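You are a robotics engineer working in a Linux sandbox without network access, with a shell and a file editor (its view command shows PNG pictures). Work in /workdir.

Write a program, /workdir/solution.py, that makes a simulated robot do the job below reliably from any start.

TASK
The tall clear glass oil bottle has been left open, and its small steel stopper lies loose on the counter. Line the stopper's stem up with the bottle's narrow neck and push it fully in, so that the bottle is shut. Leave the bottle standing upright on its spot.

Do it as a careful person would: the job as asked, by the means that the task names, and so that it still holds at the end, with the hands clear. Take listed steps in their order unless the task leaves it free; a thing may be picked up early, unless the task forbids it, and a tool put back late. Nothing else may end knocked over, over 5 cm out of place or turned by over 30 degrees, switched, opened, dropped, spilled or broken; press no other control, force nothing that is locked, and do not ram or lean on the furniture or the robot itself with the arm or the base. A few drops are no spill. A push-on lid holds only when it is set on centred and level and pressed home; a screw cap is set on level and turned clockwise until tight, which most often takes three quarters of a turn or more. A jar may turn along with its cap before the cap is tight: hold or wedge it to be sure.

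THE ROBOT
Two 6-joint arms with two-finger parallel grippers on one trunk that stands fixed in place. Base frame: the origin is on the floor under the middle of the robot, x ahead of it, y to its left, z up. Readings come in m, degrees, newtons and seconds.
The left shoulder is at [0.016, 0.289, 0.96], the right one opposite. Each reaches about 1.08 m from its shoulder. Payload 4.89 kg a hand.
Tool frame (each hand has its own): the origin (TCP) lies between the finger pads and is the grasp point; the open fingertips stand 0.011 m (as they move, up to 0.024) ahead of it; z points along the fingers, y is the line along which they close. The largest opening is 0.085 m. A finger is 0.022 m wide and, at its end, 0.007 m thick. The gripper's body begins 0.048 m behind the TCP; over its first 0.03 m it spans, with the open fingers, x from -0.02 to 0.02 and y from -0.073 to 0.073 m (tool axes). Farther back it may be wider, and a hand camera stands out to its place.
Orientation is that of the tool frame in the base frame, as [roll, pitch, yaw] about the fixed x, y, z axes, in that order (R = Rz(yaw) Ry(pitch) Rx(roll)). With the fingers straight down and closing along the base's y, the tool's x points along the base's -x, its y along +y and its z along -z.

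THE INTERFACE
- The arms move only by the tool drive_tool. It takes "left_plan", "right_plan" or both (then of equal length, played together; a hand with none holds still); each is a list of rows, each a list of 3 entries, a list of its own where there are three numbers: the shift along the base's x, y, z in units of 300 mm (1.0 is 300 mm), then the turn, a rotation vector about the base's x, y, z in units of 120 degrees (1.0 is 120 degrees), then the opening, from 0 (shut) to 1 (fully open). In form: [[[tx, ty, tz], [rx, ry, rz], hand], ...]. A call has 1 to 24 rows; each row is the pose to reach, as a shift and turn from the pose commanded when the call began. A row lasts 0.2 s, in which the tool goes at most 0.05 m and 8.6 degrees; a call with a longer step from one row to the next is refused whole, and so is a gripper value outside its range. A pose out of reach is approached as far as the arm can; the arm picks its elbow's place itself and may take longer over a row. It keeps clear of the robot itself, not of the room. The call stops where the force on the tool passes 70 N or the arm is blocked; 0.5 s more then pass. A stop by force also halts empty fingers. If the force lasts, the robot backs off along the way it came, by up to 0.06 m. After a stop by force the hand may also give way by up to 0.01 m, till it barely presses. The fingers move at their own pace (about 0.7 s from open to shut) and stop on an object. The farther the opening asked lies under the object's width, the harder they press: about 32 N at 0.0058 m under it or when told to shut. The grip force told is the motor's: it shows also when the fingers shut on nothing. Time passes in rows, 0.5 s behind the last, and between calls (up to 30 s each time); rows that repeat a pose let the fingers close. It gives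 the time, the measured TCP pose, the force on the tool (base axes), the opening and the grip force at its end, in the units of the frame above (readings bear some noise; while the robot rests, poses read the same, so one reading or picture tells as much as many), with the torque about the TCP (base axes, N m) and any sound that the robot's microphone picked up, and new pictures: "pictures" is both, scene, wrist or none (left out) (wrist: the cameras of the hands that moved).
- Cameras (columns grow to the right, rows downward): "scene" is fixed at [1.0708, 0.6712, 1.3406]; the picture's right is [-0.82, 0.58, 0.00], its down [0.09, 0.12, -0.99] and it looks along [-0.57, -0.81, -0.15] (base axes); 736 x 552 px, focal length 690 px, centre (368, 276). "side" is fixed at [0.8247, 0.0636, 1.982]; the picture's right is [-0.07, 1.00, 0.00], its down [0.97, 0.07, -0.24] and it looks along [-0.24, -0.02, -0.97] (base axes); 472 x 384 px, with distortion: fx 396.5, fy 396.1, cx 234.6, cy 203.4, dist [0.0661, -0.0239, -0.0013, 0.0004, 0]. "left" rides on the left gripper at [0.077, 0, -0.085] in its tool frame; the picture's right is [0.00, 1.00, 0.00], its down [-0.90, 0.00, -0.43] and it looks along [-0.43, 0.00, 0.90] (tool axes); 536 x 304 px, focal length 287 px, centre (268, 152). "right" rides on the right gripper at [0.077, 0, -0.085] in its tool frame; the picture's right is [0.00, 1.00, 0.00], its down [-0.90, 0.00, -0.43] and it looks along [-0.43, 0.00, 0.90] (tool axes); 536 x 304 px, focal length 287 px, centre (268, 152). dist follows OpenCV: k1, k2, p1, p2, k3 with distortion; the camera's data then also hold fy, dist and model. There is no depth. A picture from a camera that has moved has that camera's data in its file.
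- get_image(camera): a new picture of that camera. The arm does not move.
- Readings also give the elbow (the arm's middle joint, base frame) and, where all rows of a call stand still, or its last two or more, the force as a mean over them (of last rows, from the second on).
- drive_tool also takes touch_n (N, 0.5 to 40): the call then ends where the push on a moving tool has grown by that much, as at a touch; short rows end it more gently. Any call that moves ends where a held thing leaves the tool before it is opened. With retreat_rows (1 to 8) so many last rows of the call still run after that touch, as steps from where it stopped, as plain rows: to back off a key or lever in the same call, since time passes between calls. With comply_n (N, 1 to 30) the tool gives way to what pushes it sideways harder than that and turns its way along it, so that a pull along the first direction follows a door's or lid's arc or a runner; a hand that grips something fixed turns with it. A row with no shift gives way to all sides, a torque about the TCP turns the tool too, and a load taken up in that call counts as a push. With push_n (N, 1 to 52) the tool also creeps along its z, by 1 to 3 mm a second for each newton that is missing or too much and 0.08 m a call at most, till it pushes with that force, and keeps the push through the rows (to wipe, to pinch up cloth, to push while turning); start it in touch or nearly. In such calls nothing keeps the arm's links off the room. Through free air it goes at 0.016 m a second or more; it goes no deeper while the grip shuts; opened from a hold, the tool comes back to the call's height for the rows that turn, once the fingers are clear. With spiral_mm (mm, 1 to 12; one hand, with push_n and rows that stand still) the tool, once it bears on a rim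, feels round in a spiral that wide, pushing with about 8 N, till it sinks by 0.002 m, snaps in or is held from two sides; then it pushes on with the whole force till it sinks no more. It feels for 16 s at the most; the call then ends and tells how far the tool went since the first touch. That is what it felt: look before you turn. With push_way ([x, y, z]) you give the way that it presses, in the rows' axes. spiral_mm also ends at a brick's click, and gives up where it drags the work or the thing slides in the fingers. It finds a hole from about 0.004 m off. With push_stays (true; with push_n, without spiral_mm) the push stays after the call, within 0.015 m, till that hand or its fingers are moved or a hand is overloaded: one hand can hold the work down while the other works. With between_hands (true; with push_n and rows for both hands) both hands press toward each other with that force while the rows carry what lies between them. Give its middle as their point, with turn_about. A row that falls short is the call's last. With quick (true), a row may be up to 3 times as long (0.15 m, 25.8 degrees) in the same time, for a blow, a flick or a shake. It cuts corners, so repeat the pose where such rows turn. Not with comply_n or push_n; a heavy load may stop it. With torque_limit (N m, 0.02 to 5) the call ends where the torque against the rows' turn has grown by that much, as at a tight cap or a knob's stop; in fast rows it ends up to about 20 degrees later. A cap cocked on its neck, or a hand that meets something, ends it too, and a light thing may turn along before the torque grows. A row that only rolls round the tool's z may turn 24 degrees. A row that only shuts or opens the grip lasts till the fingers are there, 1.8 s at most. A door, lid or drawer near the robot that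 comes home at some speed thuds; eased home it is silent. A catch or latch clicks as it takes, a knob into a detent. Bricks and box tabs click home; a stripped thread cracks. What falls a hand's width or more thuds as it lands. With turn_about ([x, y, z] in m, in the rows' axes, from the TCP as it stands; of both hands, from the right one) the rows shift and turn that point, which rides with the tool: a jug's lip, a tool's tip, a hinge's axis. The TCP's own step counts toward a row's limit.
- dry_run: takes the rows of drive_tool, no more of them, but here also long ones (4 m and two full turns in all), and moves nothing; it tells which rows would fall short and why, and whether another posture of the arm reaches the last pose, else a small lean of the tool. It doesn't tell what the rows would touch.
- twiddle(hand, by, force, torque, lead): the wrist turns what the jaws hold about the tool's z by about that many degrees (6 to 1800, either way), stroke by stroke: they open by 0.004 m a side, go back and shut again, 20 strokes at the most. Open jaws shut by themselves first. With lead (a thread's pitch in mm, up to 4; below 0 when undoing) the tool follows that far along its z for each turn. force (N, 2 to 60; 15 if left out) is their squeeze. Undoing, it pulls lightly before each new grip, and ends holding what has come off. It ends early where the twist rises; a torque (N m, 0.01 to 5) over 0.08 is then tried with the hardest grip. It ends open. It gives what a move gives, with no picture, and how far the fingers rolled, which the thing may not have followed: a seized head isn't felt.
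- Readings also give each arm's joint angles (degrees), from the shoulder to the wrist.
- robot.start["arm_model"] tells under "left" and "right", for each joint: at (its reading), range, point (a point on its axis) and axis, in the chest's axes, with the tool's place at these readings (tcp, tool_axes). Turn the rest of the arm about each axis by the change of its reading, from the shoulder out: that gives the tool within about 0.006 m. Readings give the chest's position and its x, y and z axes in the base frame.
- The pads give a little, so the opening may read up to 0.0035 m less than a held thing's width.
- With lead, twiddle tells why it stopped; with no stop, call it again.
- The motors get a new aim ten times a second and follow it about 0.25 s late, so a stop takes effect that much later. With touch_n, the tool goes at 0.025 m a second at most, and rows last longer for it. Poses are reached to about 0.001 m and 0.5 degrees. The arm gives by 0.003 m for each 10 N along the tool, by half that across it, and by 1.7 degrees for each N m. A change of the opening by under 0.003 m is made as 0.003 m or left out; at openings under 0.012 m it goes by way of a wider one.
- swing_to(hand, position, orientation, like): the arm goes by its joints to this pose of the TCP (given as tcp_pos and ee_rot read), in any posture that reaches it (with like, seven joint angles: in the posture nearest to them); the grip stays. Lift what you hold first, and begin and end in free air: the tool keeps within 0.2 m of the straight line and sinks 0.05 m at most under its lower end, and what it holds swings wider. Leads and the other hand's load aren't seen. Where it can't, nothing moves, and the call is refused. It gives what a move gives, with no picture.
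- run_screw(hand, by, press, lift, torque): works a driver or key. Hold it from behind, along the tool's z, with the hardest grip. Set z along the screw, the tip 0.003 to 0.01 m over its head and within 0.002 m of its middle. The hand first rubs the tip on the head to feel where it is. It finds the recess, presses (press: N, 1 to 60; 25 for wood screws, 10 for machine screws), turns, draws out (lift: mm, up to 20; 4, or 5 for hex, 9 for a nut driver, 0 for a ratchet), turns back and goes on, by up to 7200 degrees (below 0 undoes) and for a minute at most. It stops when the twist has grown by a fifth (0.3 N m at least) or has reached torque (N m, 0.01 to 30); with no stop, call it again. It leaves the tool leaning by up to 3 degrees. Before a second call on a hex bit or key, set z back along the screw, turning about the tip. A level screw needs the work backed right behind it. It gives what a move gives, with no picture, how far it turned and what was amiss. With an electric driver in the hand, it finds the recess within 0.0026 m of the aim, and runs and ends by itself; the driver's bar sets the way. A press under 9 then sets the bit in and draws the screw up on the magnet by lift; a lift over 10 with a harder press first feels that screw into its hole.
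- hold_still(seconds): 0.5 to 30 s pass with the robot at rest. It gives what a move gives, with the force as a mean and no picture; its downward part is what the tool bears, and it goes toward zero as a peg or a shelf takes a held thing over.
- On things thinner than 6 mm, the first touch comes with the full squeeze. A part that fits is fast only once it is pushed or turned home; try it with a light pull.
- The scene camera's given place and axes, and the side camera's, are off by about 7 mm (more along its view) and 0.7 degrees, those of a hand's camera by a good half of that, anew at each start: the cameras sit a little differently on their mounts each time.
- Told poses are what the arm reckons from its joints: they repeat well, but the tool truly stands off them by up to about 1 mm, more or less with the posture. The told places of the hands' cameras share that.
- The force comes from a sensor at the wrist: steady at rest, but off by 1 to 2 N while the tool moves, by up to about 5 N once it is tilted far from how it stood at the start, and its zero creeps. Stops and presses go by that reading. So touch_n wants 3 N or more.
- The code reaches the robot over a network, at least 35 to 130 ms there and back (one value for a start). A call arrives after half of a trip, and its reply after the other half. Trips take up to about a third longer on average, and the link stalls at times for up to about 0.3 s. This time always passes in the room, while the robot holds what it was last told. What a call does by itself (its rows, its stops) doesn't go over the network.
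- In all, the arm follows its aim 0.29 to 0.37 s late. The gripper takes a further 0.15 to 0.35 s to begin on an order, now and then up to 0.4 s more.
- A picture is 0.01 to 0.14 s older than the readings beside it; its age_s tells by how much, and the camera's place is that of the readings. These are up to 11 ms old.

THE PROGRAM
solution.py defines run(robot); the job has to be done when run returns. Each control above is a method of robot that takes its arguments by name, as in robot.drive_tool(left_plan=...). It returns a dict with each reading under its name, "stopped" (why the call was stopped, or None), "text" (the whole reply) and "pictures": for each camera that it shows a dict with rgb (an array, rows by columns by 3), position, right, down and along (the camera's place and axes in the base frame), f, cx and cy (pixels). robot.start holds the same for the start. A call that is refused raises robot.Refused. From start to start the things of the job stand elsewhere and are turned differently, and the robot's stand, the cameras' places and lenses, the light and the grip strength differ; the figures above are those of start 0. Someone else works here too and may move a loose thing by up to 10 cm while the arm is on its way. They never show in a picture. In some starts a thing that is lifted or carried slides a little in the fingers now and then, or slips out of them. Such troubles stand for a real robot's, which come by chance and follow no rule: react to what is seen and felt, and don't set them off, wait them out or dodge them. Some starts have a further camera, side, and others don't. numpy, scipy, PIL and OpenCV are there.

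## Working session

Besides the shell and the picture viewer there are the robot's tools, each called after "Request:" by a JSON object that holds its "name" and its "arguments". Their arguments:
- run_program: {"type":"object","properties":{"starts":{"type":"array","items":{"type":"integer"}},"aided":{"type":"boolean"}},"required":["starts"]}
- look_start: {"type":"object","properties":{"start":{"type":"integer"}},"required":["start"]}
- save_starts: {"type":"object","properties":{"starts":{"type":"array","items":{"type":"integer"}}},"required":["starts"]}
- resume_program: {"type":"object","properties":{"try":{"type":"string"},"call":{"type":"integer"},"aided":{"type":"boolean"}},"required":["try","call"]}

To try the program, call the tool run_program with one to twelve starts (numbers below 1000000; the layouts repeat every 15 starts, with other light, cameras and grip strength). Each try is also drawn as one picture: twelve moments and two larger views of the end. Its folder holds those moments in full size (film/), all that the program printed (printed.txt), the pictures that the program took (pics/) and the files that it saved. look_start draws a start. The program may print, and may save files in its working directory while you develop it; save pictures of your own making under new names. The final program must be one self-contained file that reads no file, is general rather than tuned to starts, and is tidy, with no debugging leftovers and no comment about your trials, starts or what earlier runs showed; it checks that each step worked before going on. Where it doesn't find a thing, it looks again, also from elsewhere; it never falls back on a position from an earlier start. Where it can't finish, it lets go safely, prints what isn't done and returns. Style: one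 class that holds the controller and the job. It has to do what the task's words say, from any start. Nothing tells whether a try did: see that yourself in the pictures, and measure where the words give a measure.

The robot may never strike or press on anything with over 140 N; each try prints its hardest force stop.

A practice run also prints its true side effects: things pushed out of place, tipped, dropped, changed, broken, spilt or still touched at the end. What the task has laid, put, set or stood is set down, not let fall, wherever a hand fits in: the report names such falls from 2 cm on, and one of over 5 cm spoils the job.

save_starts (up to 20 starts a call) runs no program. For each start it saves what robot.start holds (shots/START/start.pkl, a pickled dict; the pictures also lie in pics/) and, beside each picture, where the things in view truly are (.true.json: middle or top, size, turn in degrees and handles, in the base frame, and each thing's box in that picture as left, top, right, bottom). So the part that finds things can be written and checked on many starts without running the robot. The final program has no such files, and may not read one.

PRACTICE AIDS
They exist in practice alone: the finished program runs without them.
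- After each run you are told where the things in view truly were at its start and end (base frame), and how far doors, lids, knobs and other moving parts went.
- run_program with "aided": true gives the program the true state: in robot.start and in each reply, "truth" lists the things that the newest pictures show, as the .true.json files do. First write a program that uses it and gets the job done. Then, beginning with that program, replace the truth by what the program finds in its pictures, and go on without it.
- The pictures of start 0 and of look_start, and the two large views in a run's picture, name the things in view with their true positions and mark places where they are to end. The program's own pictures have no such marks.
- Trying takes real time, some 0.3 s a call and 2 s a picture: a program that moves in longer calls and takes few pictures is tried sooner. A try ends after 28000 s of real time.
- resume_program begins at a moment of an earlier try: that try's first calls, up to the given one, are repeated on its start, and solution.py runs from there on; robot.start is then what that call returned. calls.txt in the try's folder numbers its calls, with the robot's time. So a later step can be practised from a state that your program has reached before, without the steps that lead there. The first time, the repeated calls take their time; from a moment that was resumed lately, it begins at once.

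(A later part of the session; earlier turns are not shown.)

```bash
cd /workdir; sed -n 330,720p dev/main.py
```

```text
        return self.view(shot, shot["position"] + self.pose(camera)[1] @ self.lens[camera].error)

    @staticmethod
    def view(shot, eye):
        """A picture made ready for matching, with the camera that took it from eye."""
        tone = np.log(shot["rgb"].astype(np.float32) + 20)
        green = cv2.GaussianBlur(tone[..., 1] - (tone[..., 0] + tone[..., 2]) / 2, (0, 0), 0.8)
        return SimpleNamespace(
            rgb=shot["rgb"], tone=tone, green=green, slopes={}, eye=eye, dist=shot.get("dist"),
            axes=np.array([shot["right"], shot["down"], shot["along"]]),
            focal=np.array([shot["f"], shot.get("fy", shot["f"])]),
            centre=np.array([shot["cx"], shot["cy"]]) - 0.5)

    @staticmethod
    def project(view, points):
        local = (points - view.eye) @ view.axes.T
        flat = local[..., :2] / np.maximum(local[..., 2:], 1e-3)
        if view.dist is not None:
            square = np.minimum(dot(flat, flat), 1.5)
            flat = flat * (1 + view.dist[0] * square + view.dist[1] * square ** 2)
        return (view.centre + view.focal * flat).astype(np.float32)

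    @staticmethod
    def sample(image, pixels):
        return cv2.remap(image, pixels, None, cv2.INTER_LINEAR)

    @staticmethod
    def slopes(view, blur):
        if blur not in view.slopes:
            smooth = cv2.GaussianBlur(view.tone, (0, 0), blur)
            view.slopes[blur] = [cv2.Sobel(smooth, cv2.CV_32F, *order, scale=blur / 8)
                                 for order in ((1, 0), (0, 1))]
        return view.slopes[blur]

    def edges(self, view, points, tangents, blur):
        """How strongly the picture shows an edge at each point, running along its tangent."""
        pixels = self.project(view, points)
        way = unit(self.project(view, points + 1e-3 * tangents) - pixels)
        dx, dy = (self.sample(slope, pixels) for slope in self.slopes(view, blur))
        across = np.linalg.norm(dx * way[..., 1:] - dy * way[..., :1], axis=-1)
        along = np.linalg.norm(dx * way[..., :1] + dy * way[..., 1:], axis=-1)
        return np.log1p(np.maximum(across - along, 0) / 0.05)

    @staticmethod
    def tube(eye, starts, ends, radius, count):
        """Points and tangents on the two outlines of many cylinders."""
        axis = unit(ends - starts)[:, None]
        middles = starts[:, None] + np.linspace(0.12, 0.88, count)[:, None] * (ends - starts)[:, None]
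        toward = eye - middles - dot(eye - middles, axis) * axis
        lean = np.minimum(radius / np.linalg.norm(toward, axis=-1, keepdims=True), 0.9)
        side = np.cross(axis, unit(toward)) * np.sqrt(1 - lean ** 2)
        points = np.concatenate([middles + radius * (lean * unit(toward) + sign * side)
                                 for sign in (1, -1)], axis=1)
        return points, np.broadcast_to(axis, points.shape)

    @staticmethod
    def hoop(eye, centres, axes, radius, span, count):
        """Points and tangents on many circles, up to span degrees from their nearest points."""
        near = unit(eye - centres - dot(eye - centres, axes) * axes)[:, None]
        side = np.cross(axes[:, None], near)
        turn = np.radians(np.linspace(-span, span, count))[:, None]
        return (centres[:, None] + radius * (np.cos(turn) * near + np.sin(turn) * side),
                np.cos(turn) * side - np.sin(turn) * near)

    def calibrate(self, hand, views):
        """Find how far a camera sits off its told place, from the open finger pads it shows.

        views holds pairs of a picture and the tool's pose at it.
        """
        x, inner, outer, front, rear = 0.0106, 0.0429, 0.04965, 0.0083, -0.02615
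        lines = [((x, inner, rear), (x, inner, front), 14), ((x, outer, rear), (x, outer, front), 8),
                 ((x, inner, front), (x, outer, front), 5), ((x, inner, rear), (x, outer, rear), 6),
                 ((-0.0112, inner, -0.018), (-0.0112, inner, 0.007), 6),
                 ((-0.0072, inner, 0.0111), (0.0076, inner, 0.0111), 5)]
        points = np.concatenate([np.linspace(a, b, count + 2)[1:-1] for a, b, count in lines])
        tangents = np.concatenate([[unit(np.subtract(b, a))] * count for a, b, count in lines])
        points, tangents = (np.vstack([v, v * [1, -1, 1]]) for v in (points, tangents))

        def match(errors, blur):
            shifted = points - errors[:, None]
            return np.mean([self.edges(view, tcp + shifted @ rot.T, tangents @ rot.T, blur)
                            for view, (tcp, rot) in views], axis=(0, 2))

        error, _ = climb(lambda errors: match(errors, 2.0), np.zeros(3), [0.0035] * 3, count=400)
        error, score = climb(lambda errors: match(errors, 0.8), error, [0.0006] * 3)
        if score > SEEN.pads:
            self.lens[hand].error = error

    # ---------------------------------------------------------------- the bottle in pictures

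    def tint_step(self, view, points, outward, most):
        """How much greener it is, on average, just inside the points than just outside them."""
        inside, outside = (self.sample(view.green, self.project(view, points + way))
                           for way in (-outward, outward))
        return np.clip(inside - outside, -most, most).mean(axis=1)

    def glass_match(self, views, lips, band, lowest=0.01):
        """How well (up to 1) the tint of the glass fills the bottle's outline, for many places."""
        heights = np.linspace(lowest, BOTTLE_HEIGHT - 0.003, 24)
        radii = np.interp(heights, *BOTTLE_PROFILE)[:, None]
        axis = lips[:, None] + (heights[:, None] - BOTTLE_HEIGHT) * UP
        steps = []
        for view in views:
            side = unit(np.cross(UP, lips - view.eye))[:, None]
            steps += [self.tint_step(view, axis + radii * way, band * way, 0.08) for way in (side, -side)]
        return np.mean(steps, axis=0) / 0.08

    def find_bottle(self, views):
        """The middle of the bottle's lip and how well it matches, from views of the whole counter."""
        lips = np.column_stack(combinations(np.arange(*COUNTER_X, 0.006), np.arange(*COUNTER_Y, 0.006),
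                                            [COUNTER + BOTTLE_HEIGHT]))
        scores = self.glass_match(views, lips, 0.007)
        lip, _ = climb(lambda guesses: self.glass_match(views, guesses, 0.003),
                       lips[scores.argmax()], [0.004, 0.004, 0])
        return lip, scores.max()

    def fit_neck(self, views, guess):
        """The middle of the bottle's lip and how well it matches, from close side views."""
        def match(lips, band, blur):
            up, score = np.broadcast_to(UP, lips.shape), 0
            for view in views:
                lip = self.hoop(view.eye, lips, up, NECK_RADIUS, 75, 8)
                walls = self.tube(view.eye, lips - 0.05 * UP, lips, NECK_RADIUS, 10)
                ring = [self.hoop(view.eye, lips - (RING_DROP + edge) * UP, up, RING_RADIUS, 75, 8)
                        for edge in (-0.001, 0.001)]
                outward = unit((walls[0] - lips[:, None]) * [1, 1, 0])
                score += self.edges(view, *map(np.hstack, zip(lip, walls, *ring)), blur).mean(axis=1)
                score += 4 * self.tint_step(view, lip[0], 3 * band * UP, 0.08)
                score += 6 * self.tint_step(view, walls[0], 0.7 * band * outward, 0.3)
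            height = (lips[:, 2] - COUNTER - BOTTLE_HEIGHT) / 0.002
            return score / len(views) + self.glass_match(views, lips, band, 0.21) - 0.03 * height ** 2

        lip, _ = climb(lambda lips: match(lips, 0.003, 2.0), guess, [0.006, 0.006, 0.002], count=400)
        return climb(lambda lips: match(lips, 0.001, 0.8), lip, [0.001] * 3)

    # ---------------------------------------------------------------- the stopper in pictures

    @staticmethod
    def cap_drop(rots):
        """How far the cap's lowest point lies under its middle."""
        rise = np.minimum(np.abs(rots[..., 2, 2]), 1)
        return rise * CAP_HEIGHT / 2 + np.sqrt(1 - rise ** 2) * CAP_RADIUS

    def overhang(self, rots):
        """How far the lowest point of cap or spout lies under the cap's middle."""
        return np.maximum(self.cap_drop(rots), SPOUT_RADIUS - rots[..., 2, :] @ SPOUT[-1])

    def outline(self, eye, centres, rots):
        """Points and tangents on the stopper's edges as seen from eye, for many poses."""
        axes = rots[:, :, 2]
        face = np.sign(dot(eye - centres, axes)) * axes * CAP_HEIGHT / 2
        inner = np.where(dot(face, axes) < 0, MOUTH_RADIUS, TOP_RADIUS)
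        root, knee, tip = (centres + rots @ point for point in SPOUT)
        parts = [self.hoop(eye, centres + face, axes, CAP_RADIUS, 172, 24),
                 self.hoop(eye, centres + face, axes, inner[:, None], 165, 12),
                 self.hoop(eye, centres - face, axes, CAP_RADIUS, 75, 10),
                 self.tube(eye, centres - face, centres + face, CAP_RADIUS, 5),
                 self.tube(eye, root, knee, SPOUT_RADIUS, 5),
                 self.tube(eye, knee, tip, SPOUT_RADIUS, 5),
                 self.hoop(eye, tip, unit(tip - knee), SPOUT_RADIUS, 150, 6)]
        return [np.hstack(part) for part in zip(*parts)]

    def in_sight(self, eye, centre, rot, grip):
        """Which outline points are hidden neither by the cap nor by the fingers at pose grip."""
        points = self.outline(eye, centre[None], rot[None])[0][0]
        rays = points[:, None] + np.arange(0.002, 0.06, 0.001)[:, None] * unit(eye - points)[:, None]
        local = (rays - centre) @ rot
        hidden = ((np.linalg.norm(local[..., :2], axis=2) < MOUTH_RADIUS - 0.001)
                  & (np.abs(local[..., 2]) < CAP_HEIGHT / 2 - 0.002))
        if grip is not None:
            x, y, z = np.moveaxis((rays - grip[0]) @ grip[1], 2, 0)
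            hidden |= ((np.abs(x) < FINGER_HALF_WIDTH + 0.001) & (z < FINGER_REACH + 0.001)
                       & (np.abs(np.abs(y) - CAP_RADIUS - 0.007) < 0.007))
        return ~hidden.any(axis=1)

    def outline_match(self, views, outlines, masks, blur):
        """How well (up to 1) the pictures show every part of the stopper's outline, for many poses."""
        sums, counts = 0.8, 2
        for view, outline, mask in zip(views, outlines, masks):
            sums = sums + np.tanh(self.edges(view, *outline, blur) / 1.4) @ (OUTLINE_PARTS * mask).T
            counts = counts + (OUTLINE_PARTS * mask).sum(axis=1)
        return np.exp(np.log(sums / counts) @ [0.35, 0.15, 0.15, 0.35])

    def fit_stopper(self, views, centre, rot, reach, lean, spin, grip=None):
        """Refine the stopper's pose; reach, lean and spin tell how far off the guess may be.

        Between the pads of a tool at pose grip it can neither shift nor lean sideways.
        """
        sideways = rot[:, 1] if grip is None else grip[1][:, 1]
        basis = np.array([np.cross(sideways, rot[:, 2]), sideways, rot[:, 2]])
        spread = np.array([reach, reach, reach, lean, lean, spin], float)
        if grip is not None:
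            spread[[1, 3]] = 0.001, 0.5

        def poses(changes):
            turns = Rotation.from_rotvec(changes[:, 3:5] @ basis[:2], degrees=True).as_matrix()
            return centre + changes[:, :3] @ basis, turns @ rot @ frames(0, 0, changes[:, 5])

        def match(changes, blur, masks):
            centres, rots = poses(changes)
            outlines = [self.outline(view.eye, centres, rots) for view in views]
            sunk = np.maximum(COUNTER - 0.003 - centres[:, 2] + self.overhang(rots), 0)
            doubt = 0.001 * np.sum((changes / spread) ** 2, axis=1) + 20 * sunk
            return self.outline_match(views, outlines, masks, blur) - doubt

        change, fine = np.zeros(6), np.minimum(spread, [0.001, 0.001, 0.001, 2, 2, 15])
        for blur, width, count in ((2.0, spread, 320), (0.8, fine, 160)):
            masks = [self.in_sight(view.eye, *(p[0] for p in poses(change[None])), grip) for view in views]
            change, score = climb(lambda changes: match(changes, blur, masks), change, width, 10, count)
        centres, rots = poses(change[None])
        return SimpleNamespace(centre=centres[0], rot=rots[0], score=score)

    def oddness(self, view, before):
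        """Where a picture shows small things beside the bottle; with an earlier picture, only new ones."""
        tone = cv2.GaussianBlur(view.tone, (0, 0), 0.8)
        odd = np.linalg.norm(tone - np.log(cv2.medianBlur(view.rgb, 31) + 20.0), axis=2)
        if before is not None:
            corners = np.column_stack(combinations([0.8, 1.0], [-0.1, 0.1], [COUNTER]))
            warp = cv2.getPerspectiveTransform(self.project(before, corners), self.project(view, corners))
            old = cv2.warpPerspective(cv2.GaussianBlur(before.tone, (0, 0), 0.8), warp, odd.shape[::-1])
            old += np.median(tone - old, axis=(0, 1))
            kernel = np.ones((3, 3))
            change = np.maximum(tone - cv2.dilate(old, kernel), cv2.erode(old, kernel) - tone)
            change = np.linalg.norm(np.maximum(change, 0), axis=2)
            cv2.circle(change, self.project(view, self.free_spot).astype(int).tolist(), 20, 1, -1)
            odd = np.minimum(odd, 2 * change)
        for height in np.linspace(0.02, BOTTLE_HEIGHT, 30):
            middle = self.lip + (height - BOTTLE_HEIGHT) * UP
            depth = max((middle - view.eye) @ view.axes[2], 0.05)
            size = np.interp(height, *BOTTLE_PROFILE) * view.focal[0] / depth
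            cv2.circle(odd, self.project(view, middle).astype(int).tolist(), int(size) + 2, 0, -1)
        return cv2.GaussianBlur(np.minimum(odd, 0.6).astype(np.float32), (0, 0), 1)

    def likeliest_spot(self, views, middle, checked):
        """The place in reach that looks most like a small thing.

        Places far from middle count less, and so do those already checked.
        """
        grid = np.stack(np.meshgrid(COUNTER + np.array([0.015, 0.032]), np.arange(*COUNTER_X, 0.004),
                                    np.arange(*COUNTER_Y, 0.004), indexing="ij"), axis=-1)[..., [1, 2, 0]]
        votes = -1.5 * np.maximum(np.linalg.norm((grid - middle)[..., :2], axis=-1) - 0.25, 0)
        for view, before in zip(views, self.first_views):
            odd, floor = self.oddness(view, before), 0.02 if before is None else 0.08
            for layer, points in zip(votes, grid):
                plan = self.sample(odd, self.project(view, points))
                here, around = (cv2.GaussianBlur(plan, (0, 0), width) for width in (2.5, 10))
                layer += np.log((here + floor) / (around + floor)) / len(views)
        for spot in checked:
            votes -= 0.4 * (np.linalg.norm((grid - spot)[..., :2], axis=-1) < 0.04)
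        votes[np.linalg.norm(np.abs(grid[..., :2]) - SHOULDER, axis=-1) > ARM_REACH] = -np.inf
        return grid.reshape(-1, 3)[votes.argmax()]

    def match_places(self, views, places, rot, blur):
        """How well the pictures show the stopper, turned as rot, at many places close together."""
        middle = places.mean(axis=0)
        outlines = [self.outline(view.eye, middle[None], rot[None]) for view in views]
        outlines = [(points - middle + places[:, None], tangents) for points, tangents in outlines]
        masks = [self.in_sight(view.eye, middle, rot, None) for view in views]
        return self.outline_match(views, outlines, masks, blur)

    def glitter(self, view, centre):
        """How much busier the picture is all over a cap at centre than round it, as a logarithm."""
        busy = cv2.GaussianBlur(np.linalg.norm(np.dstack(self.slopes(view, 0.8)), axis=2), (0, 0), 1.5)
        ways = frames(np.arange(0, 360, 10), 90, 0)[:, :, 2] @ view.axes
        inside, outside = (self.sample(busy, self.project(view, centre + np.multiply.outer(radii, ways)))
                           for radii in CAP_RADIUS * np.array([[0.35, 0.6, 0.8], [1.35, 1.5, 1.7]]))
        return np.log((np.percentile(inside, 25) + 1e-3) / (np.median(outside) + 1e-3))

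    def true_stopper(self, views, fits, least):
        """The best of some fits, if it shows the glitter of knurled steel and isn't mere clutter."""
        around = 0.012 * frames(*combinations(np.arange(0, 360, 60), [45, 90, 135], [0]))[:, :, 2]
        scores = [fit.score - 0.5 * self.match_places(views, fit.centre + around, fit.rot, 0.8).mean()
                  + 0.15 * np.mean([self.glitter(view, fit.centre) for view in views]) for fit in fits]
        return fits[np.argmax(scores)] if max(scores) > least else None

    def search_stopper(self, views, spot):
        """The stopper's pose, if it stands or lies near spot, on the counter or on a flat thing."""
        steps = np.arange(-0.03, 0.031, 0.003)
        supports = np.column_stack(combinations(spot[0] + steps, spot[1] + steps,
                                                COUNTER + np.arange(0, 0.025, 0.006)))
        rots = np.vstack([frames(np.arange(0, 360, 90), 0, 0),
                          frames(*combinations(np.arange(0, 360, 15), [92, 112], [90])),
                          frames(*combinations(np.arange(0, 360, 30), [135], [90]))])
        guesses = []
        for rot in rots:
            places = supports + self.overhang(rot) * UP
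            scores = self.match_places(views, places, rot, 2.0)
            guesses.append((scores.max(), places[scores.argmax()], rot))
        guesses.sort(key=lambda guess: -guess[0])
        fits = [self.fit_stopper(views, place, rot, 0.002, 8 if rot[2, 2] < 0.5 else 1, 90)
                for _, place, rot in guesses[:8]]
        for fit in fits:
            fit.score -= np.interp(angle(fit.rot[:, 2], UP), *RESTING_DOUBT)
        return self.true_stopper(views, fits, SEEN.loose)

    # ---------------------------------------------------------------- finding things

    def to_station(self, hand):
        """Take an empty hand up to its place over the front of the counter."""
        self.opening[hand] = 1.0
        if hand in self.stations:
            self.travel(hand, self.stations[hand])
            return
        start = self.robot.start["pictures"][hand]
        views = [(self.view(start, np.array(start["position"])), self.pose(hand, self.robot.start))]
        self.aim_camera(hand, np.array([0.92, 0, COUNTER + 0.06]), INWARD[hand] * 38, 40, 0.58)
        self.stations[hand] = self.joints(hand)
        self.calibrate(hand, views + [(self.picture(hand), self.pose(hand))])

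    def survey(self, part):
        """Look over the counter with both hands: from their stations, or at one part from elsewhere."""
        for hand in OTHER:
            self.to_station(hand)
        if part is not None:
            for hand in ("right", "left") if part[1] < 0 else ("left", "right"):
                self.aim_camera(hand, part, INWARD[hand] * 20, 50, 0.5)
        return [self.picture(hand) for hand in OTHER]

    def inspect(self, spot, headings):
        """Take two close views of spot; give the stopper's pose if they show it there.

        Spots far to the side are looked at from the middle, where the hand has room.
        """
        headings = np.multiply(headings, -1 if abs(spot[1]) > 0.2 else 1)
        for hand in ("left", "right") if spot[1] > -0.2 else ("right", "left"):
            self.to_station(OTHER[hand])
            try:
                views = self.look_twice(hand, spot, headings, (50, 60), 0.19)
            except RuntimeError as trouble:
                print(f"No close view: {trouble}.")
                continue
            return self.search_stopper(views, spot)
        return None

    def follow_bottle(self, viewer):
        """Check from the viewer's station that the bottle stands where it stood; else find it anew."""
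        self.to_station(viewer)
        if self.glass_match([self.picture(viewer)], self.lip[None], 0.007)[0] < 0.45:
            middle = self.lip - BOTTLE_HEIGHT / 2 * UP
            lip, score = self.find_bottle(self.look_twice(viewer, middle, (20, 60), (40, 40), 0.5))
            if score > SEEN.bottle:
                self.lip = lip
            self.to_station(viewer)

    def find_things(self):
        """Find the bottle and the loose stopper; where one isn't seen, look again from elsewhere."""
        checked, bottle_seen = [], False
        for turn, part in enumerate((None, None, *COUNTER_PARTS, None)):
            views = self.survey(part)
            lip, score = self.find_bottle(views)
            if score > SEEN.bottle:
                self.lip, bottle_seen = lip, True
            if not bottle_seen:
                continue
            if part is None:
                part = self.lip if self.free_spot is None else (self.lip + self.free_spot) / 2
            checked.append(self.likeliest_spot(views, part, checked))
            stopper = self.inspect(checked[-1], (-10, 35) if turn % 2 else (15, 60))
            if stopper:
                if self.free_spot is None:
                    self.free_spot, self.first_views = stopper.centre, views
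                return stopper
        raise LookupError(f"the {'stopper' if bottle_seen else 'bottle'} isn't seen within reach")

    # ---------------------------------------------------------------- planning

    def cap_place(self, depth):
        """The middle of the cap when it stands so deep over the bottle's lip."""
        return self.lip + (CAP_HEIGHT / 2 - depth) * UP

    def lowest_point(self, stopper):
        return stopper.centre[2] - self.cap_drop(stopper.rot)

    @staticmethod
    def finger_drop(rots, spread=0.028):
        """How far the fingers' lowest corner gets under the TCP while they shut from spread a side."""
        across, closing, along = np.abs(rots[:, 2]).T
        return FINGER_REACH * along + FINGER_HALF_WIDTH * across + spread * closing

    def grasp_places(self, stopper, rots):
        """Tool places with the cap between the pads, its mouth free, and the tips just off its support."""
        height = max(self.lowest_point(stopper), COUNTER) + 0.0008 + self.finger_drop(rots)
        closing, along = rots[:, :, 1], rots[:, :, 2]
        rising = UP - closing[:, 2:] * closing
        tcps = stopper.centre + 0.004 * stopper.rot[:, 2] - 0.007 * along
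        return tcps + rising / rising[:, 2:] * (height - tcps[:, 2])[:, None]

    @staticmethod
    def held(stopper, tcp, rot):
        """The stopper's pose in the tool frame once the pads have centred and squared it."""
        centre, axes = (stopper.centre - tcp) @ rot, rot.T @ stopper.rot
```

```bash
cd /workdir; sed -n 720,1100p dev/main.py
```

```text
        centre, axes = (stopper.centre - tcp) @ rot, rot.T @ stopper.rot
        square = Rotation.align_vectors([axes[:, 2] * [1, 0, 1]], [axes[:, 2]])[0].as_matrix()
        return SimpleNamespace(centre=centre * [1, 0, 1], rot=square @ axes)

    def seatings(self, hand, held, rots, margins):
        """Postures that hold the stopper over the neck, and which of them leave room to press it home.

        margins holds the least room to the counter and to the bottle.
        """
        seated = self.cap_place(SEATED_DEPTH) - rots @ held.centre
        stages = [seated + (HOVER + SEATED_DEPTH) * UP, seated, seated + self.way_back(rots)]
        joints, usable = self.solve(hand, np.vstack(stages), np.vstack([rots] * 3))
        usable &= np.all(self.gaps(hand, joints, READY)[:, FINGER_BALLS:, :2] > margins, axis=(1, 2))
        joints = joints.reshape(3, -1, 7)
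        return joints[0], usable.reshape(3, -1).all(axis=0) & (np.ptp(joints[..., 6], axis=0) < 40)

    def plan_seating(self, hand, held):
        """The best posture that holds the stopper upright over the neck, if there is one."""
        upright = Rotation.align_vectors([UP], [held.rot[:, 2]])[0].as_matrix()
        rots = frames(np.arange(0, 360, 5), 0, 0) @ upright
        joints, usable = self.seatings(hand, held, rots, [0.025, 0.004])
        if not usable.any():
            return None
        headings = np.degrees(np.arctan2(rots[:, 1, 2], rots[:, 0, 2]))
        cost = (np.abs(headings - INWARD[hand] * 45) + np.maximum(np.abs(joints[:, 6]) - 160, 0)
                + 2 * np.maximum(30 - joints[:, 3], 0))
        return joints[usable][cost[usable].argmin()]

    def plan_grasp(self, stopper):
        """The best grasp of either hand, if any: one that can seat the stopper, else a steep one to turn it."""
        axis = stopper.rot[:, 2]
        rots = hand_frames([-16, -8, 0, 8, 16])
        skews = np.abs(90 - angle(rots[:, :, 1], axis))
        keep = skews < (50 if abs(axis[2]) < 0.7 else 10)
        rots, skews = rots[keep], skews[keep]
        tcps = self.grasp_places(stopper, rots)
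        stages = np.vstack([tcps, tcps - 0.052 * rots[:, :, 2] + 0.012 * UP])  # at the cap, and before it
        base = np.maximum(skews - 4, 0) + np.abs(90 - angle(rots[:, :, 1], UP))
        for rot in self.tried:
            base += 25 * (angle(rots[:, :, 2], rot[:, 2]) < 12)
        options = []
        for hand in OTHER:
            joints, usable = self.solve(hand, stages, np.vstack([rots] * 2))
            gaps = self.gaps(hand, joints, READY)
            gaps[:, :FINGER_BALLS, 0] = 1
            support, bottle = (gaps[..., i].min(axis=1).reshape(2, -1).min(axis=0) for i in (0, 1))
            support -= max(self.lowest_point(stopper) - COUNTER, 0)
            joints = joints.reshape(2, -1, 7)
            usable = (usable.reshape(2, -1).all(axis=0) & (support > 0.007) & (bottle > 0.012)
                      & (np.ptp(joints[..., 6], axis=0) < 40))
            easiest = frames(INWARD[hand] * 40, 125, 0)[:, 2]
            cost = (base + 0.3 * angle(rots[:, :, 2], easiest) + 1500 * np.maximum(0.027 - bottle, 0)
                    + 1000 * np.maximum(0.022 - support, 0) + (15 if hand == "right" else 0))
            for i in np.flatnonzero(usable):
                options.append(SimpleNamespace(hand=hand, tcp=tcps[i], rot=rots[i], before=joints[1, i],
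                                               cost=cost[i], skew=skews[i]))
        best, postures = None, {}
        for option in sorted(options, key=lambda option: option.cost):
            if best and option.cost > best.cost:
                break
            axis_in_hand = axis @ option.rot
            kind = (option.hand, round(np.degrees(np.arctan2(axis_in_hand[0], axis_in_hand[2])) / 3))
            if option.skew < 22 and kind not in postures:
                postures[kind] = self.plan_seating(option.hand, self.held(stopper, option.tcp, option.rot))
            option.seatable = option.skew < 22 and postures[kind] is not None
            if option.seatable:
                option.cost += 0.06 * np.abs(postures[kind] - option.before).max()
                option.cost += 0.4 * max(35 - postures[kind][3], 0)
            else:
                option.cost += 40 + 0.7 * angle(option.rot[:, 2], -UP)
            best = option if best is None or option.cost < best.cost else best
        return best

    def plan_nudge(self, stopper):
        """A stroke of the shut fingers, past the bottle's side, that pushes the stopper away from it."""
        offset = (stopper.centre - self.lip) * [1, 1, 0]
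        rots = hand_frames([-40, 0, 40])
        middles = self.lip + unit(offset) * max(np.linalg.norm(offset), 0.052) - 0.012 * rots[:, :, 2]
        middles[:, 2] = COUNTER + 0.004 + self.finger_drop(rots, 0.007)
        options = []
        for hand, sense in itertools.product(OTHER, (1, -1)):
            way = sense * np.cross(UP, unit(offset))
            run_up = 0.04 + 0.035 * max(-way @ stopper.rot[:, 2], 0)
            stages = [middles - run_up * way + LOWERING * UP] + [middles + s * way for s in (-run_up, 0, 0.06)]
            joints, usable = self.solve(hand, np.vstack(stages), np.vstack([rots] * 4))
            gaps = self.gaps(hand, joints, 0)[:, FINGER_BALLS:, :2].min(axis=(1, 2))
            joints, room = joints.reshape(4, -1, 7), np.where(usable, gaps, 0).reshape(4, -1).min(axis=0)
            usable = (room > 0.008) & (np.ptp(joints[..., 6], axis=0) < 40)
            cost = np.linalg.norm(stages[-1] - self.free_spot, axis=1) - 5 * np.minimum(room, 0.025)
            for i in np.flatnonzero(usable):
                options.append(SimpleNamespace(hand=hand, before=joints[0, i], stroke=(run_up + 0.06) * way,
                                               cost=cost[i]))
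        if np.linalg.norm(offset) > 0.12 or not options:
            raise RuntimeError("neither hand can reach the stopper")
        return min(options, key=lambda option: option.cost)

    def plan_set_down(self):
        """A posture from which the held stopper is lowered onto the counter near where it first stood.

        It is best stood up, else laid with its spout toward the robot, so that it can be taken well.
        Failing both, it goes back to where it was taken from.
        """
        hand, held = self.grip.hand, self.grip.held
        rots = hand_frames([0])
        turned, offsets = rots @ held.rot, rots @ held.centre
        axes = turned[:, :, 2]
        heights = np.maximum(self.overhang(turned), self.finger_drop(rots) + offsets[:, 2])
        falls = heights - self.cap_drop(turned)
        lying = 20 + 0.6 * np.abs(angle(axes, UP) - 112) + angle(axes * [1, 1, 0], np.array([-1, 0, 0]))
        awkward = np.minimum(4 * angle(axes, UP), lying) + 3000 * falls
        kinds, xs, ys = combinations(np.flatnonzero(falls < 0.015), [0, -0.055], [-0.06, 0, 0.06])
        places = np.c_[self.free_spot[0] + xs, self.free_spot[1] + ys, COUNTER + heights[kinds]]
        tcps = np.vstack([places - offsets[kinds], self.grip.tcp])
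        rots = np.vstack([rots[kinds], [self.grip.rot]])
        cost = np.r_[awkward[kinds] + 150 * np.hypot(xs, ys), 1000]
        joints, usable = self.solve(hand, np.vstack([tcps + LOWERING * UP, tcps]), np.vstack([rots] * 2))
        gaps = self.gaps(hand, joints, READY)
        usable &= (gaps[:, FINGER_BALLS:, 0].min(axis=1) > 0.005) & (gaps[..., 1].min(axis=1) > 0.01)
        usable, joints = usable.reshape(2, -1).all(axis=0), joints[:len(rots)]
        if not usable.any():
            raise RuntimeError("there is no place within reach to put the stopper")
        cost += 0.1 * np.abs(joints - self.joints(hand)).max(axis=1)
        return joints[usable][cost[usable].argmin()]

    # ---------------------------------------------------------------- the steps

    def width(self):
        return self.state[f"{self.grip.hand}_width"]

    def check_hold(self):
        if abs(self.width() - 2 * CAP_RADIUS) > 0.003:
            raise RuntimeError("the fingers don't hold the stopper by its cap")

    def locate_again(self, hand, stopper):
        """The stopper's pose as the hand sees it just before it reaches in."""
        view = self.picture(hand)
        again = self.fit_stopper([view], stopper.centre, stopper.rot, 0.003, 2, 10)
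        if again.score < SEEN.again:
            raise RuntimeError("the stopper is no longer where it lay")
        lowest = self.lowest_point(stopper)
        rise = (COUNTER if lowest < COUNTER + 0.007 else lowest) - self.lowest_point(again)
        sight = again.centre - view.eye
        again.centre = again.centre + sight * rise / sight[2]
        return again

    def close_on(self, hand, stopper, rot):
        """Reach in from just in front of the stopper and shut the fingers on its cap."""
        tcp = self.grasp_places(stopper, rot[None])[0]
        self.grip = SimpleNamespace(hand=hand, tcp=tcp, rot=rot, held=None, lifted=False)
        if not self.move(hand, tcp, rot, step=0.005, touch_n=5):
            if np.linalg.norm(self.pose(hand)[0] - tcp) > 0.009:
                raise RuntimeError("the hand met something on its way to the stopper")
            self.shift(hand, 0.002 * UP)
        self.set_fingers(hand, 0.0)
        if self.width() < 0.003:
            raise RuntimeError("the fingers shut on nothing")
        self.grip.held = self.held(stopper, *self.pose(hand))

    def pick(self, stopper, grasp):
        """Take the loose stopper and lift it off its support."""
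        self.to_station(OTHER[grasp.hand])
        self.opening[grasp.hand] = READY if grasp.skew < 22 else 1.0
        self.travel(grasp.hand, grasp.before)
        stopper = self.locate_again(grasp.hand, stopper)
        self.tried.append(grasp.rot)
        self.close_on(grasp.hand, stopper, grasp.rot)
        self.tried.clear()
        self.grip.lifted = True
        self.shift(grasp.hand, 0.03 * UP, step=0.015)
        self.check_hold()

    def nudge(self, stopper):
        """Push a stopper that lies too near the bottle to be taken out into the open."""
        plan = self.plan_nudge(stopper)
        self.to_station(OTHER[plan.hand])
        self.set_fingers(plan.hand, 0.0)
        self.travel(plan.hand, plan.before)
        if self.shift(plan.hand, -LOWERING * UP, step=0.004, touch_n=4):
            self.shift(plan.hand, plan.stroke, step=0.005, touch_n=4)
        self.shift(plan.hand, LOWERING * UP, touch_n=10)

    def carry(self):
        """Take the held stopper to just over the neck."""
        hand = self.grip.hand
        self.follow_bottle(OTHER[hand])
        posture = self.plan_seating(hand, self.grip.held)
        if posture is None:
            raise RuntimeError("the stopper can't be stood on the neck from this grasp")
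        self.travel(hand, posture, step=0.025)
        self.check_hold()

    def look_at_neck(self, viewer, headings):
        """Two close side views of the neck; the viewer then makes room for the other hand."""
        views = self.look_twice(viewer, self.lip + 0.012 * UP, headings, (-12, -12), 0.18)
        self.draw_back(viewer)
        return views

    def measure(self, headings):
        """Find the neck, and the stopper's pose in the fingers, where it may have slid."""
        held = self.grip.held
        views = self.look_at_neck(OTHER[self.grip.hand], headings)
        self.check_hold()
        lip, score = self.fit_neck(views, self.lip)
        if score < SEEN.neck:
            raise RuntimeError("the bottle's neck isn't seen under the stopper")
        self.lip = lip
        tcp, rot = self.pose(self.grip.hand)
        slides = np.array([[0, 0, 0], [0, 0, 0.007], [0.006, 0, 0.002], [-0.006, 0, 0.002]])
        fits = [self.fit_stopper(views, centre, rot @ held.rot, 0.003, 6, 30, grip=(tcp, rot))
                for centre in tcp + (held.centre * [1, 0, 1] + slides) @ rot.T]
        fit = max(fits, key=lambda fit: fit.score)
        if fit.score < SEEN.held:
            raise RuntimeError("the stopper isn't seen well in the fingers")
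        mouth = fit.centre - fit.rot[:, 2] * CAP_HEIGHT / 2
        held.rot = self.held(fit, tcp, rot).rot
        held.centre = (mouth - tcp) @ rot + held.rot[:, 2] * CAP_HEIGHT / 2

    def mouth_offset(self):
        """From the bottle's lip to the open end of the held stopper."""
        held, (tcp, rot) = self.grip.held, self.pose(self.grip.hand)
        return tcp + rot @ (held.centre - held.rot[:, 2] * CAP_HEIGHT / 2) - self.lip

    def line_up(self, headings):
        """Bring the stopper upright over the neck, and measure till it is seen to be so."""
        hand, held = self.grip.hand, self.grip.held
        for tolerance in (3, 4, 5, 6):
            self.measure(headings)
            rot = self.pose(hand)[1]
            axis = rot @ held.rot[:, 2]
            if angle(axis, UP) < tolerance and np.linalg.norm(self.mouth_offset() - HOVER * UP) < 0.015:
                return
            rot = Rotation.align_vectors([UP], [axis])[0].as_matrix() @ rot
            if self.seatings(hand, held, rot[None], [0.005, -0.004])[1].all():
                self.move(hand, self.cap_place(-HOVER) - rot @ held.centre, rot, touch_n=6)
            else:
                self.carry()
            headings = headings[::-1]
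        raise RuntimeError("the stopper doesn't come upright over the neck")

    def feel_for_neck(self, doubt, touches):
        """Lower the stopper lightly where the neck most likely is, till it slides over the lip.

        Each touch on the rim makes that place less likely. Tells whether the neck was found.
        """
        hand, steps = self.grip.hand, np.linspace(-0.0045, 0.0045, 46)
        places = np.column_stack(combinations(steps, steps, [0]))
        belief = np.exp(-0.5 * np.sum((places / doubt) ** 2, axis=1))
        catches = np.exp(-(cdist(places, places) / 0.0008) ** 4)
        self.shift(hand, 0.006 * UP - self.mouth_offset(), step=0.005, touch_n=4)
        for _ in range(touches):
            if self.mouth_offset()[2] > 0.008:
                break
            self.shift(hand, places[(catches @ belief).argmax()] + 0.003 * UP - self.mouth_offset())
            self.shift(hand, -0.010 * UP, step=0.002, touch_n=4)
            self.check_hold()
            offset = self.mouth_offset()
            if offset[2] < -0.004:
                return True
            if offset[2] > 0.003:
                break
            belief *= 1 - 0.9 * np.exp(-(np.linalg.norm((places - offset)[:, :2], axis=1) / 0.0008) ** 4)
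        return False

    def seat(self):
        """Slide the held stopper over the neck."""
        hand = self.grip.hand
        self.seater = hand
        for headings, doubt, touches in SEATING_ROUNDS:
            self.line_up(headings)
            if self.feel_for_neck(doubt, touches):
                self.grip.lifted = False
                return
            self.shift(hand, (HOVER - min(self.mouth_offset()[2], 0)) * UP)
        raise RuntimeError("the stopper doesn't find the neck")

    def press(self):
        """Push the stopper straight down, harder if need be, till it snaps home."""
        hand = self.grip.hand
        free = self.state[f"{hand}_ft_force"][2]
        for force in (22, 35):
            load = self.state[f"{hand}_ft_force"][2] - free
            way = np.clip(self.mouth_offset()[2] + SEATED_DEPTH + 0.014, 0.006, 0.03)
            self.shift(hand, -way * UP, step=0.002, touch_n=float(np.clip(force - load, 5, 40)))
            if "snap" in str(self.state.get("heard")):
                self.pressed_home = True
                break
        self.shift(hand, 0.00015 * max(self.state[f"{hand}_ft_force"][2] - free - 3, 0) * UP)

    def press_again(self, stopper):
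        """Reach in again from where the hand drew back, and press the stopper once more."""
        self.close_on(self.seater, stopper, self.pose(self.seater)[1])
        self.check_hold()
        self.press()
        self.pressed_home = True

    def set_down(self):
        """Put what the hand carries on the counter: at a planned place, else below it, off the bottle."""
        hand, way = self.grip.hand, LOWERING + 0.006
        try:
            self.follow_bottle(OTHER[hand])
            self.travel(hand, self.plan_set_down(), step=0.025)
        except (RuntimeError, self.robot.Refused) as trouble:
            print(f"The stopper doesn't get to a planned place: {trouble}.")
            tcp, rot = self.pose(hand)
            if np.linalg.norm((tcp - self.lip)[:2]) < 0.06:
                self.shift(hand, 0.01 * UP - 0.09 * unit(rot[:, 2] * [1, 1, 0]), touch_n=5)
            way = self.pose(hand)[0][2] - COUNTER
        if self.width() > 0.003:
            self.shift(hand, -way * UP, step=0.004, touch_n=3)

    def let_go(self):
        """Open the working hand and draw it back; a carried stopper is set down first."""
        if self.grip is None:
            return
        hand = self.grip.hand
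        if self.grip.lifted and self.width() > 0.003:
            self.set_down()
        self.grip = None
        self.set_fingers(hand, max(READY, min(self.state[f"{hand}_width"] / FULL_OPENING + 0.25, 1.0)))
        self.draw_back(hand)

    def stopper_on_neck(self):
        """The stopper's pose, if side views show it on the bottle."""
        views = self.look_at_neck(OTHER[self.seater], (5, 45))
        fits = [self.fit_stopper(views, self.cap_place(depth), frames(0, 0, spin), 0.002, 3, 60)
                for depth, spin in zip(*combinations([SEATED_DEPTH, 0.008], [0, 120, 240]))]
        return self.true_stopper(views, fits, SEEN.seated)

    def advance(self):
        """Do what is left to do, as things stand; tell whether the bottle is seen to be shut."""
        self.let_go()
        stopper = self.stopper_on_neck() if self.seater else None
        if stopper is None:
            self.seater, self.pressed_home = None, False
            stopper = self.find_things()
            grasp = self.plan_grasp(stopper)
            if grasp is None:
                self.nudge(stopper)
                return False
            self.pick(stopper, grasp)
            if grasp.seatable:
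                self.carry()
                self.seat()
                self.press()
        elif self.pressed_home and self.lip[2] - self.lowest_point(stopper) > SEATED_DEPTH - 0.004:
            return True
        else:
            self.press_again(stopper)
        return False

    def run(self):
        """Work till the bottle is seen to be shut or no attempt is left; then take the hands away."""
        shut = False
        for _ in range(ATTEMPTS):
            try:
                shut = self.advance()
            except (RuntimeError, self.robot.Refused) as trouble:
                print(f"Trying again: {trouble}.")
            except LookupError as trouble:
                print(f"Giving up: {trouble}.")
                break
            if shut:
                break
        try:
            self.let_go()
            for hand in ("right", "left"):
                self.to_station(hand)
        except (RuntimeError, self.robot.Refused) as trouble:
            print(f"The hands aren't back at their stations: {trouble}.")
        print("The bottle is shut." if shut else "Not done: the stopper isn't seen to be home on the neck.")


def run(robot):
    BottleCloser(robot).run()
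```

```bash
cd /workdir; cat dev/wrap.py; cat dev/build.sh; cat dev/off.py; cat dev/t_search.py; python3 dev/st.py 'runs/030_*'
```

```text
import pickle, time, traceback
np.set_printoptions(precision=4, suppress=True, linewidth=200)
class Dev(BottleCloser):
    def __init__(s, robot):
        s.logf=open('log.txt','w'); s.n=0; s.truth={}; s.events=[]
        get=robot.get_image; drive=robot.drive_tool
        class R:
            start=robot.start; Refused=robot.Refused
            def __getattr__(_,k): return getattr(robot,k)
            def get_image(_,camera):
                r=get(camera=camera); s.last=r
                for t in r.get('truth',[]): s.truth[t['name']]=t
                return r
            def drive_tool(_,**k):
                r=drive(**k); h='left' if 'left_plan' in k else 'right'
                s.log(' drive',h,len(k[h+'_plan']),{a:b for a,b in k.items() if 'plan' not in a} or '',r['time'],r[h+'_tcp_pos'],r[h+'_ee_rot'],'F',r[h+'_ft_force'],'w',r[h+'_width'],(r['stopped'] or '')[:70],r.get('heard',''),*[l[-110:] for l in r['text'].split('\n') if 'out of reach' in l])
                return r
        super().__init__(R())
        pickle.dump(robot.start,open('start.pkl','wb'))
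    def log(s,*a): print(*a,file=s.logf,flush=True)
    def picture(s,c):
        v=super().picture(c); v.id=s.n; v.camera=c
        v.truth={t['name']:t for t in s.last.get('truth',[])}; v.poses={h:s.pose(h) for h in OTHER}
        pickle.dump(dict(shot=s.last['pictures'][c],eye=v.eye,camera=c,truth=v.truth,poses=v.poses),open(f'v{s.n:03d}.pkl','wb'))
        s.log('pic',s.n,c,v.eye,v.axes[2],[(t['centre'],t['yaw'],t['tilt']) for k,t in v.truth.items() if 'bottle' in k]); s.n+=1
        return v
def _strip(a):
    if isinstance(a,SimpleNamespace): return ('view',a.id,a.eye) if hasattr(a,'tone') and hasattr(a,'id') else ({k:_strip(b) for k,b in vars(a).items()} if not hasattr(a,'tone') else 'view')
    if isinstance(a,(list,tuple)): return [_strip(b) for b in a]
    return a
def _short(a):
    if isinstance(a,SimpleNamespace): return f'v{getattr(a,"id","")}' if hasattr(a,'tone') else '{'+' '.join(f'{k}={_short(b)}' for k,b in vars(a).items() if k not in('views','stopper'))+'}'
    if isinstance(a,(list,tuple)): return '('+' '.join(_short(b) for b in a)+')'
    if isinstance(a,np.ndarray): return 'z'+str(a[:,2].round(3)) if a.shape==(3,3) else str(a.round(4 if a.size<7 else 0))
    return f'{a:.4g}' if isinstance(a,(float,np.floating)) else str(a)
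def _conf(s,views,fits,least):
    around = 0.012 * frames(*combinations(np.arange(0, 360, 60), [45, 90, 135], [0]))[:, :, 2]
    return max(fit.score - 0.5 * s.match_places(views, fit.centre + around, fit.rot, 0.8).mean() + 0.15 * np.mean([s.glitter(view, fit.centre) for view in views]) for fit in fits)
def _trace(name):
    f=getattr(BottleCloser,name,None)
    if f is None: return
    def g(s,*a,**k):
        if name=='fit_stopper' and getattr(s,'quiet',0): return f(s,*a,**k)
        t=time.process_time(); Q=name in('search_stopper','stopper_on_neck'); s.quiet=getattr(s,'quiet',0)+Q
        try: r=f(s,*a,**k)
        except RuntimeError as e: s.log(name,'RAISED',e); raise
        finally: s.quiet-=Q
        s.log(name,_short(a),'->',_short(r),(f"conf={_conf(s,*a):.3f}" if name=="true_stopper" else ""),f'[{time.process_time()-t:.1f}s]')
        s.events.append((name,_strip(a),_strip(r))); pickle.dump(s.events,open('events.pkl','wb'))
        return r
    setattr(Dev,name,g)
for _n in 'find_bottle likeliest_spot true_stopper search_stopper fit_stopper fit_neck plan_grasp plan_nudge nudge locate_again pick carry measure line_up feel_for_neck press press_again plan_set_down follow_bottle set_down stopper_on_neck'.split(): _trace(_n)
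def run(robot):
    d=Dev(robot)
    try: d.run()
    except Exception as e: d.log(traceback.format_exc()); print('EXC',repr(e)[:200])
cd /workdir; cat dev/main.py dev/wrap.py $1 > solution.py; python3 -c "import solution"; rm -rf __pycache__
import sys; sys.path.insert(0,'dev')
from main import *
import pickle,glob,time
from mont import mont,save
from vis import overlay, RUNS
np.set_printoptions(precision=2,suppress=True,linewidth=170)
class Fake: start=pickle.load(open('shots/0/start.pkl','rb'))
J=BottleCloser(Fake)
CAL=pickle.load(open('dev/calib.pkl','rb'))
def pose(st,h): return np.array(st[h+'_tcp_pos']),Rotation.from_euler('xyz',st[h+'_ee_rot'],degrees=True).as_matrix()
def old(r,pat):
    out=[]
    for f in sorted(glob.glob(f'{r}/{pat}.pkl')):
        p,st=pickle.load(open(f,'rb')); h=f[:-4].split('_')[-1]; eye=np.array(p['position'])
        if h in OTHER: eye=eye+pose(st,h)[1]@CAL.get((r,h),np.zeros(3))
        v=J.view(p,eye); v.st=st; v.truth={t['name']:t for t in st.get('truth',[])}; out.append(v)
    return out
def draw(v,s,k=240,grip=None,pad=8,extra=None):
    P=J.outline(v.eye,s.centre[None],s.rot[None])[0][0][J.in_sight(v.eye,s.centre,s.rot,grip)]
    return overlay(v,P if extra is None else np.vstack([P,extra]),k,pad=pad)
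def lv(r,i):
    d=pickle.load(open(f'{r}/v{i:03d}.pkl','rb')); v=J.view(d['shot'],d['eye']); v.truth=d['truth']; v.poses=d['poses']; v.camera=d['camera']; v.id=i; return v
def events(r): return pickle.load(open(f'{r}/events.pkl','rb'))
def NS(d): return SimpleNamespace(**d)
def vws(r,L):
    out=[]
    for _,i,eye in L: v=lv(r,i); v.eye=eye; out.append(v)
    return out
def neckpts(v,lip): return np.vstack([J.hoop(v.eye,lip[None],UP[None],NECK_RADIUS,90,8)[0][0],J.tube(v.eye,lip[None]-.02*UP,lip[None],NECK_RADIUS,5)[0][0]])
def crop(v,c,r,k,P=None):
    u=J.project(v,c).astype(int); return overlay(v,P if P is not None else c[None],k,[u[0]-r,u[1]-r,u[0]+r,u[1]+r])
from off import *
ims=[];L=[]
for r in sys.argv[1:]:
    for name,a,res in events(r)[3:]:
        if name=='search_stopper':
            st=NS(res); V=vws(r,a[0]); t=V[0].truth.get('oil bottle stopper') or V[1].truth.get('oil bottle stopper')
            print(r[-2:],V[0].id,a[1],st.centre*1e3,angle(st.rot[:,2],UP).round(),round(st.score,2),t and (t['centre'],t['tilt']))
            if len(ims)<40:
              for v in V:
                P=J.outline(v.eye,st.centre[None],st.rot[None])[0][0][J.in_sight(v.eye,st.centre,st.rot,None)]
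                ims.append(crop(v,st.centre,75,2,P)); L.append(f'{r[-1:]}/{v.id} {st.score:.2f}')
save('dev/z.png',mont(ims,8,240,240,L))
030_start53 S0.44 a0.46 S0.54 a0.71 SLIP x:pick S0.58 a0.57 n2.7 h0.52 n2.7 h0.57 P1! n2.7 h0.51 P12 N0.65/16.4
030_start54 S0.42 a0.51 S0.38 nudge S0.59 a0.56 n2.5 h0.62 P9! n2.5 h0.61 P5 N0.69/16.3
030_start55 S0.46 a0.58 S0.49 nudge S0.51 nudge S0.48 a0.55 n2.7 h0.63 P4 N0.72/15.8
030_start56 S0.41 a0.54 S0.67 nudge S0.56 a0.55 n2.8 h0.57 P2 N0.64/16.3
030_start57 S0.50 a0.55 S0.64 nudge S0.50 x:plan_nudge nudge x:nudge S0.44 x:plan_nudge nudge x:nudge S0.42 x:plan_nudge nudge x:nudge S0.45 x:plan_nudge nudge x:nudge S0.29 S0.56 x:plan_nudge nudge x:nudge S0.27 S0.57 x:plan_nudge nudge x:nudge S0.49 x:plan_nudge nudge x:nudge S0.46 x:plan_nudge nudge x:nudge S0.47 x:plan_nudge nudge x:nudge S0.41 x:plan_nudge nudge x:nudge S0.40 x:plan_nudge nudge x:nudge S0.52 x:plan_nudge nudge x:nudge
030_start58 S0.35 S0.25 S0.17 S0.20 S0.28 S0.20
030_start59 S0.47 a0.54 S0.63 a0.45 n2.2 h0.67 P8! n2.5 h0.63 P1 N0.69/16.0
030_start60 S0.40 a0.50 S0.65 a0.49 n2.3 h0.65 P1 N0.68/16.3
```

```bash
cd /workdir; ls runs | tail -40; cat dev/st.py
```

```text
023_start22
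023_start25
023_start26
023_start28
023_start8
024_start19
025_start19
025_start22
025_start29
025_start31
025_start32
025_start33
025_start34
025_start35
026_start36
026_start37
026_start38
026_start39
026_start40
026_start41
027_start42
027_start43
027_start44
027_start46
027_start47
027_start48
027_start49
027_start50
027_start51
027_start52
028_start44
029_start44
030_start53
030_start54
030_start55
030_start56
030_start57
030_start58
030_start59
030_start60
import sys,glob,re
for r in sorted(sum([glob.glob(p) for p in sys.argv[1:]],[])):
    L=open(r+'/log.txt').read().split('\n'); o=[]; fs=[]; pokes=0
    for l in L:
        sc=re.findall(r'score=([-\d.]+)\}? ?(?:depth=([-\d.e]+)\})? +\[[\d.]+s\]$',l)
        if l.startswith('true_stopper'): conf=float(re.findall(r'conf=([-\d.]+)',l)[0])
        if l.startswith('search_stopper'): o.append('S%.2f'%conf)
        if l.startswith('locate_again') and sc: o.append('a%.2f'%float(sc[-1][0]))
        if l.startswith('fit_stopper') and sc: fs.append(float(sc[-1][0]))
        if l.startswith('fit_neck'): lipz=float(re.findall(r'-> \(\[ *\S+ +\S+ +([\d.]+)',l)[0]); o.append('n%.1f'%float(re.findall(r' ([-\d.]+)\) +\[',l)[-1])); fs=[]
        if l.startswith('measure') and fs: o.append('h%.2f'%max(fs))
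        if "6 {'touch_n': 4}" in l: pokes+=1
        if l.startswith('feel_for_neck'): o.append('P%d%s'%(pokes,'' if 'True' in l else '!')); pokes=0
        if l.startswith('stopper_on_neck'): o.append('N%.2f'%conf+('/%.1f'%(1e3*(lipz-float(re.findall(r'centre=\[ *\S+ +\S+ +([\d.]+)',l)[0])+.01025)) if sc else '-'))
        if 'held thing left' in l: o.append('SLIP')
        if l.startswith('nudge'): o.append('nudge')
        if l.startswith('set_down'): o.append('down')
        if l.startswith('press_again'): o.append('again')
        if 'RAISED' in l: o.append('x:'+l.split()[0])
    print(r[5:],*o)
```

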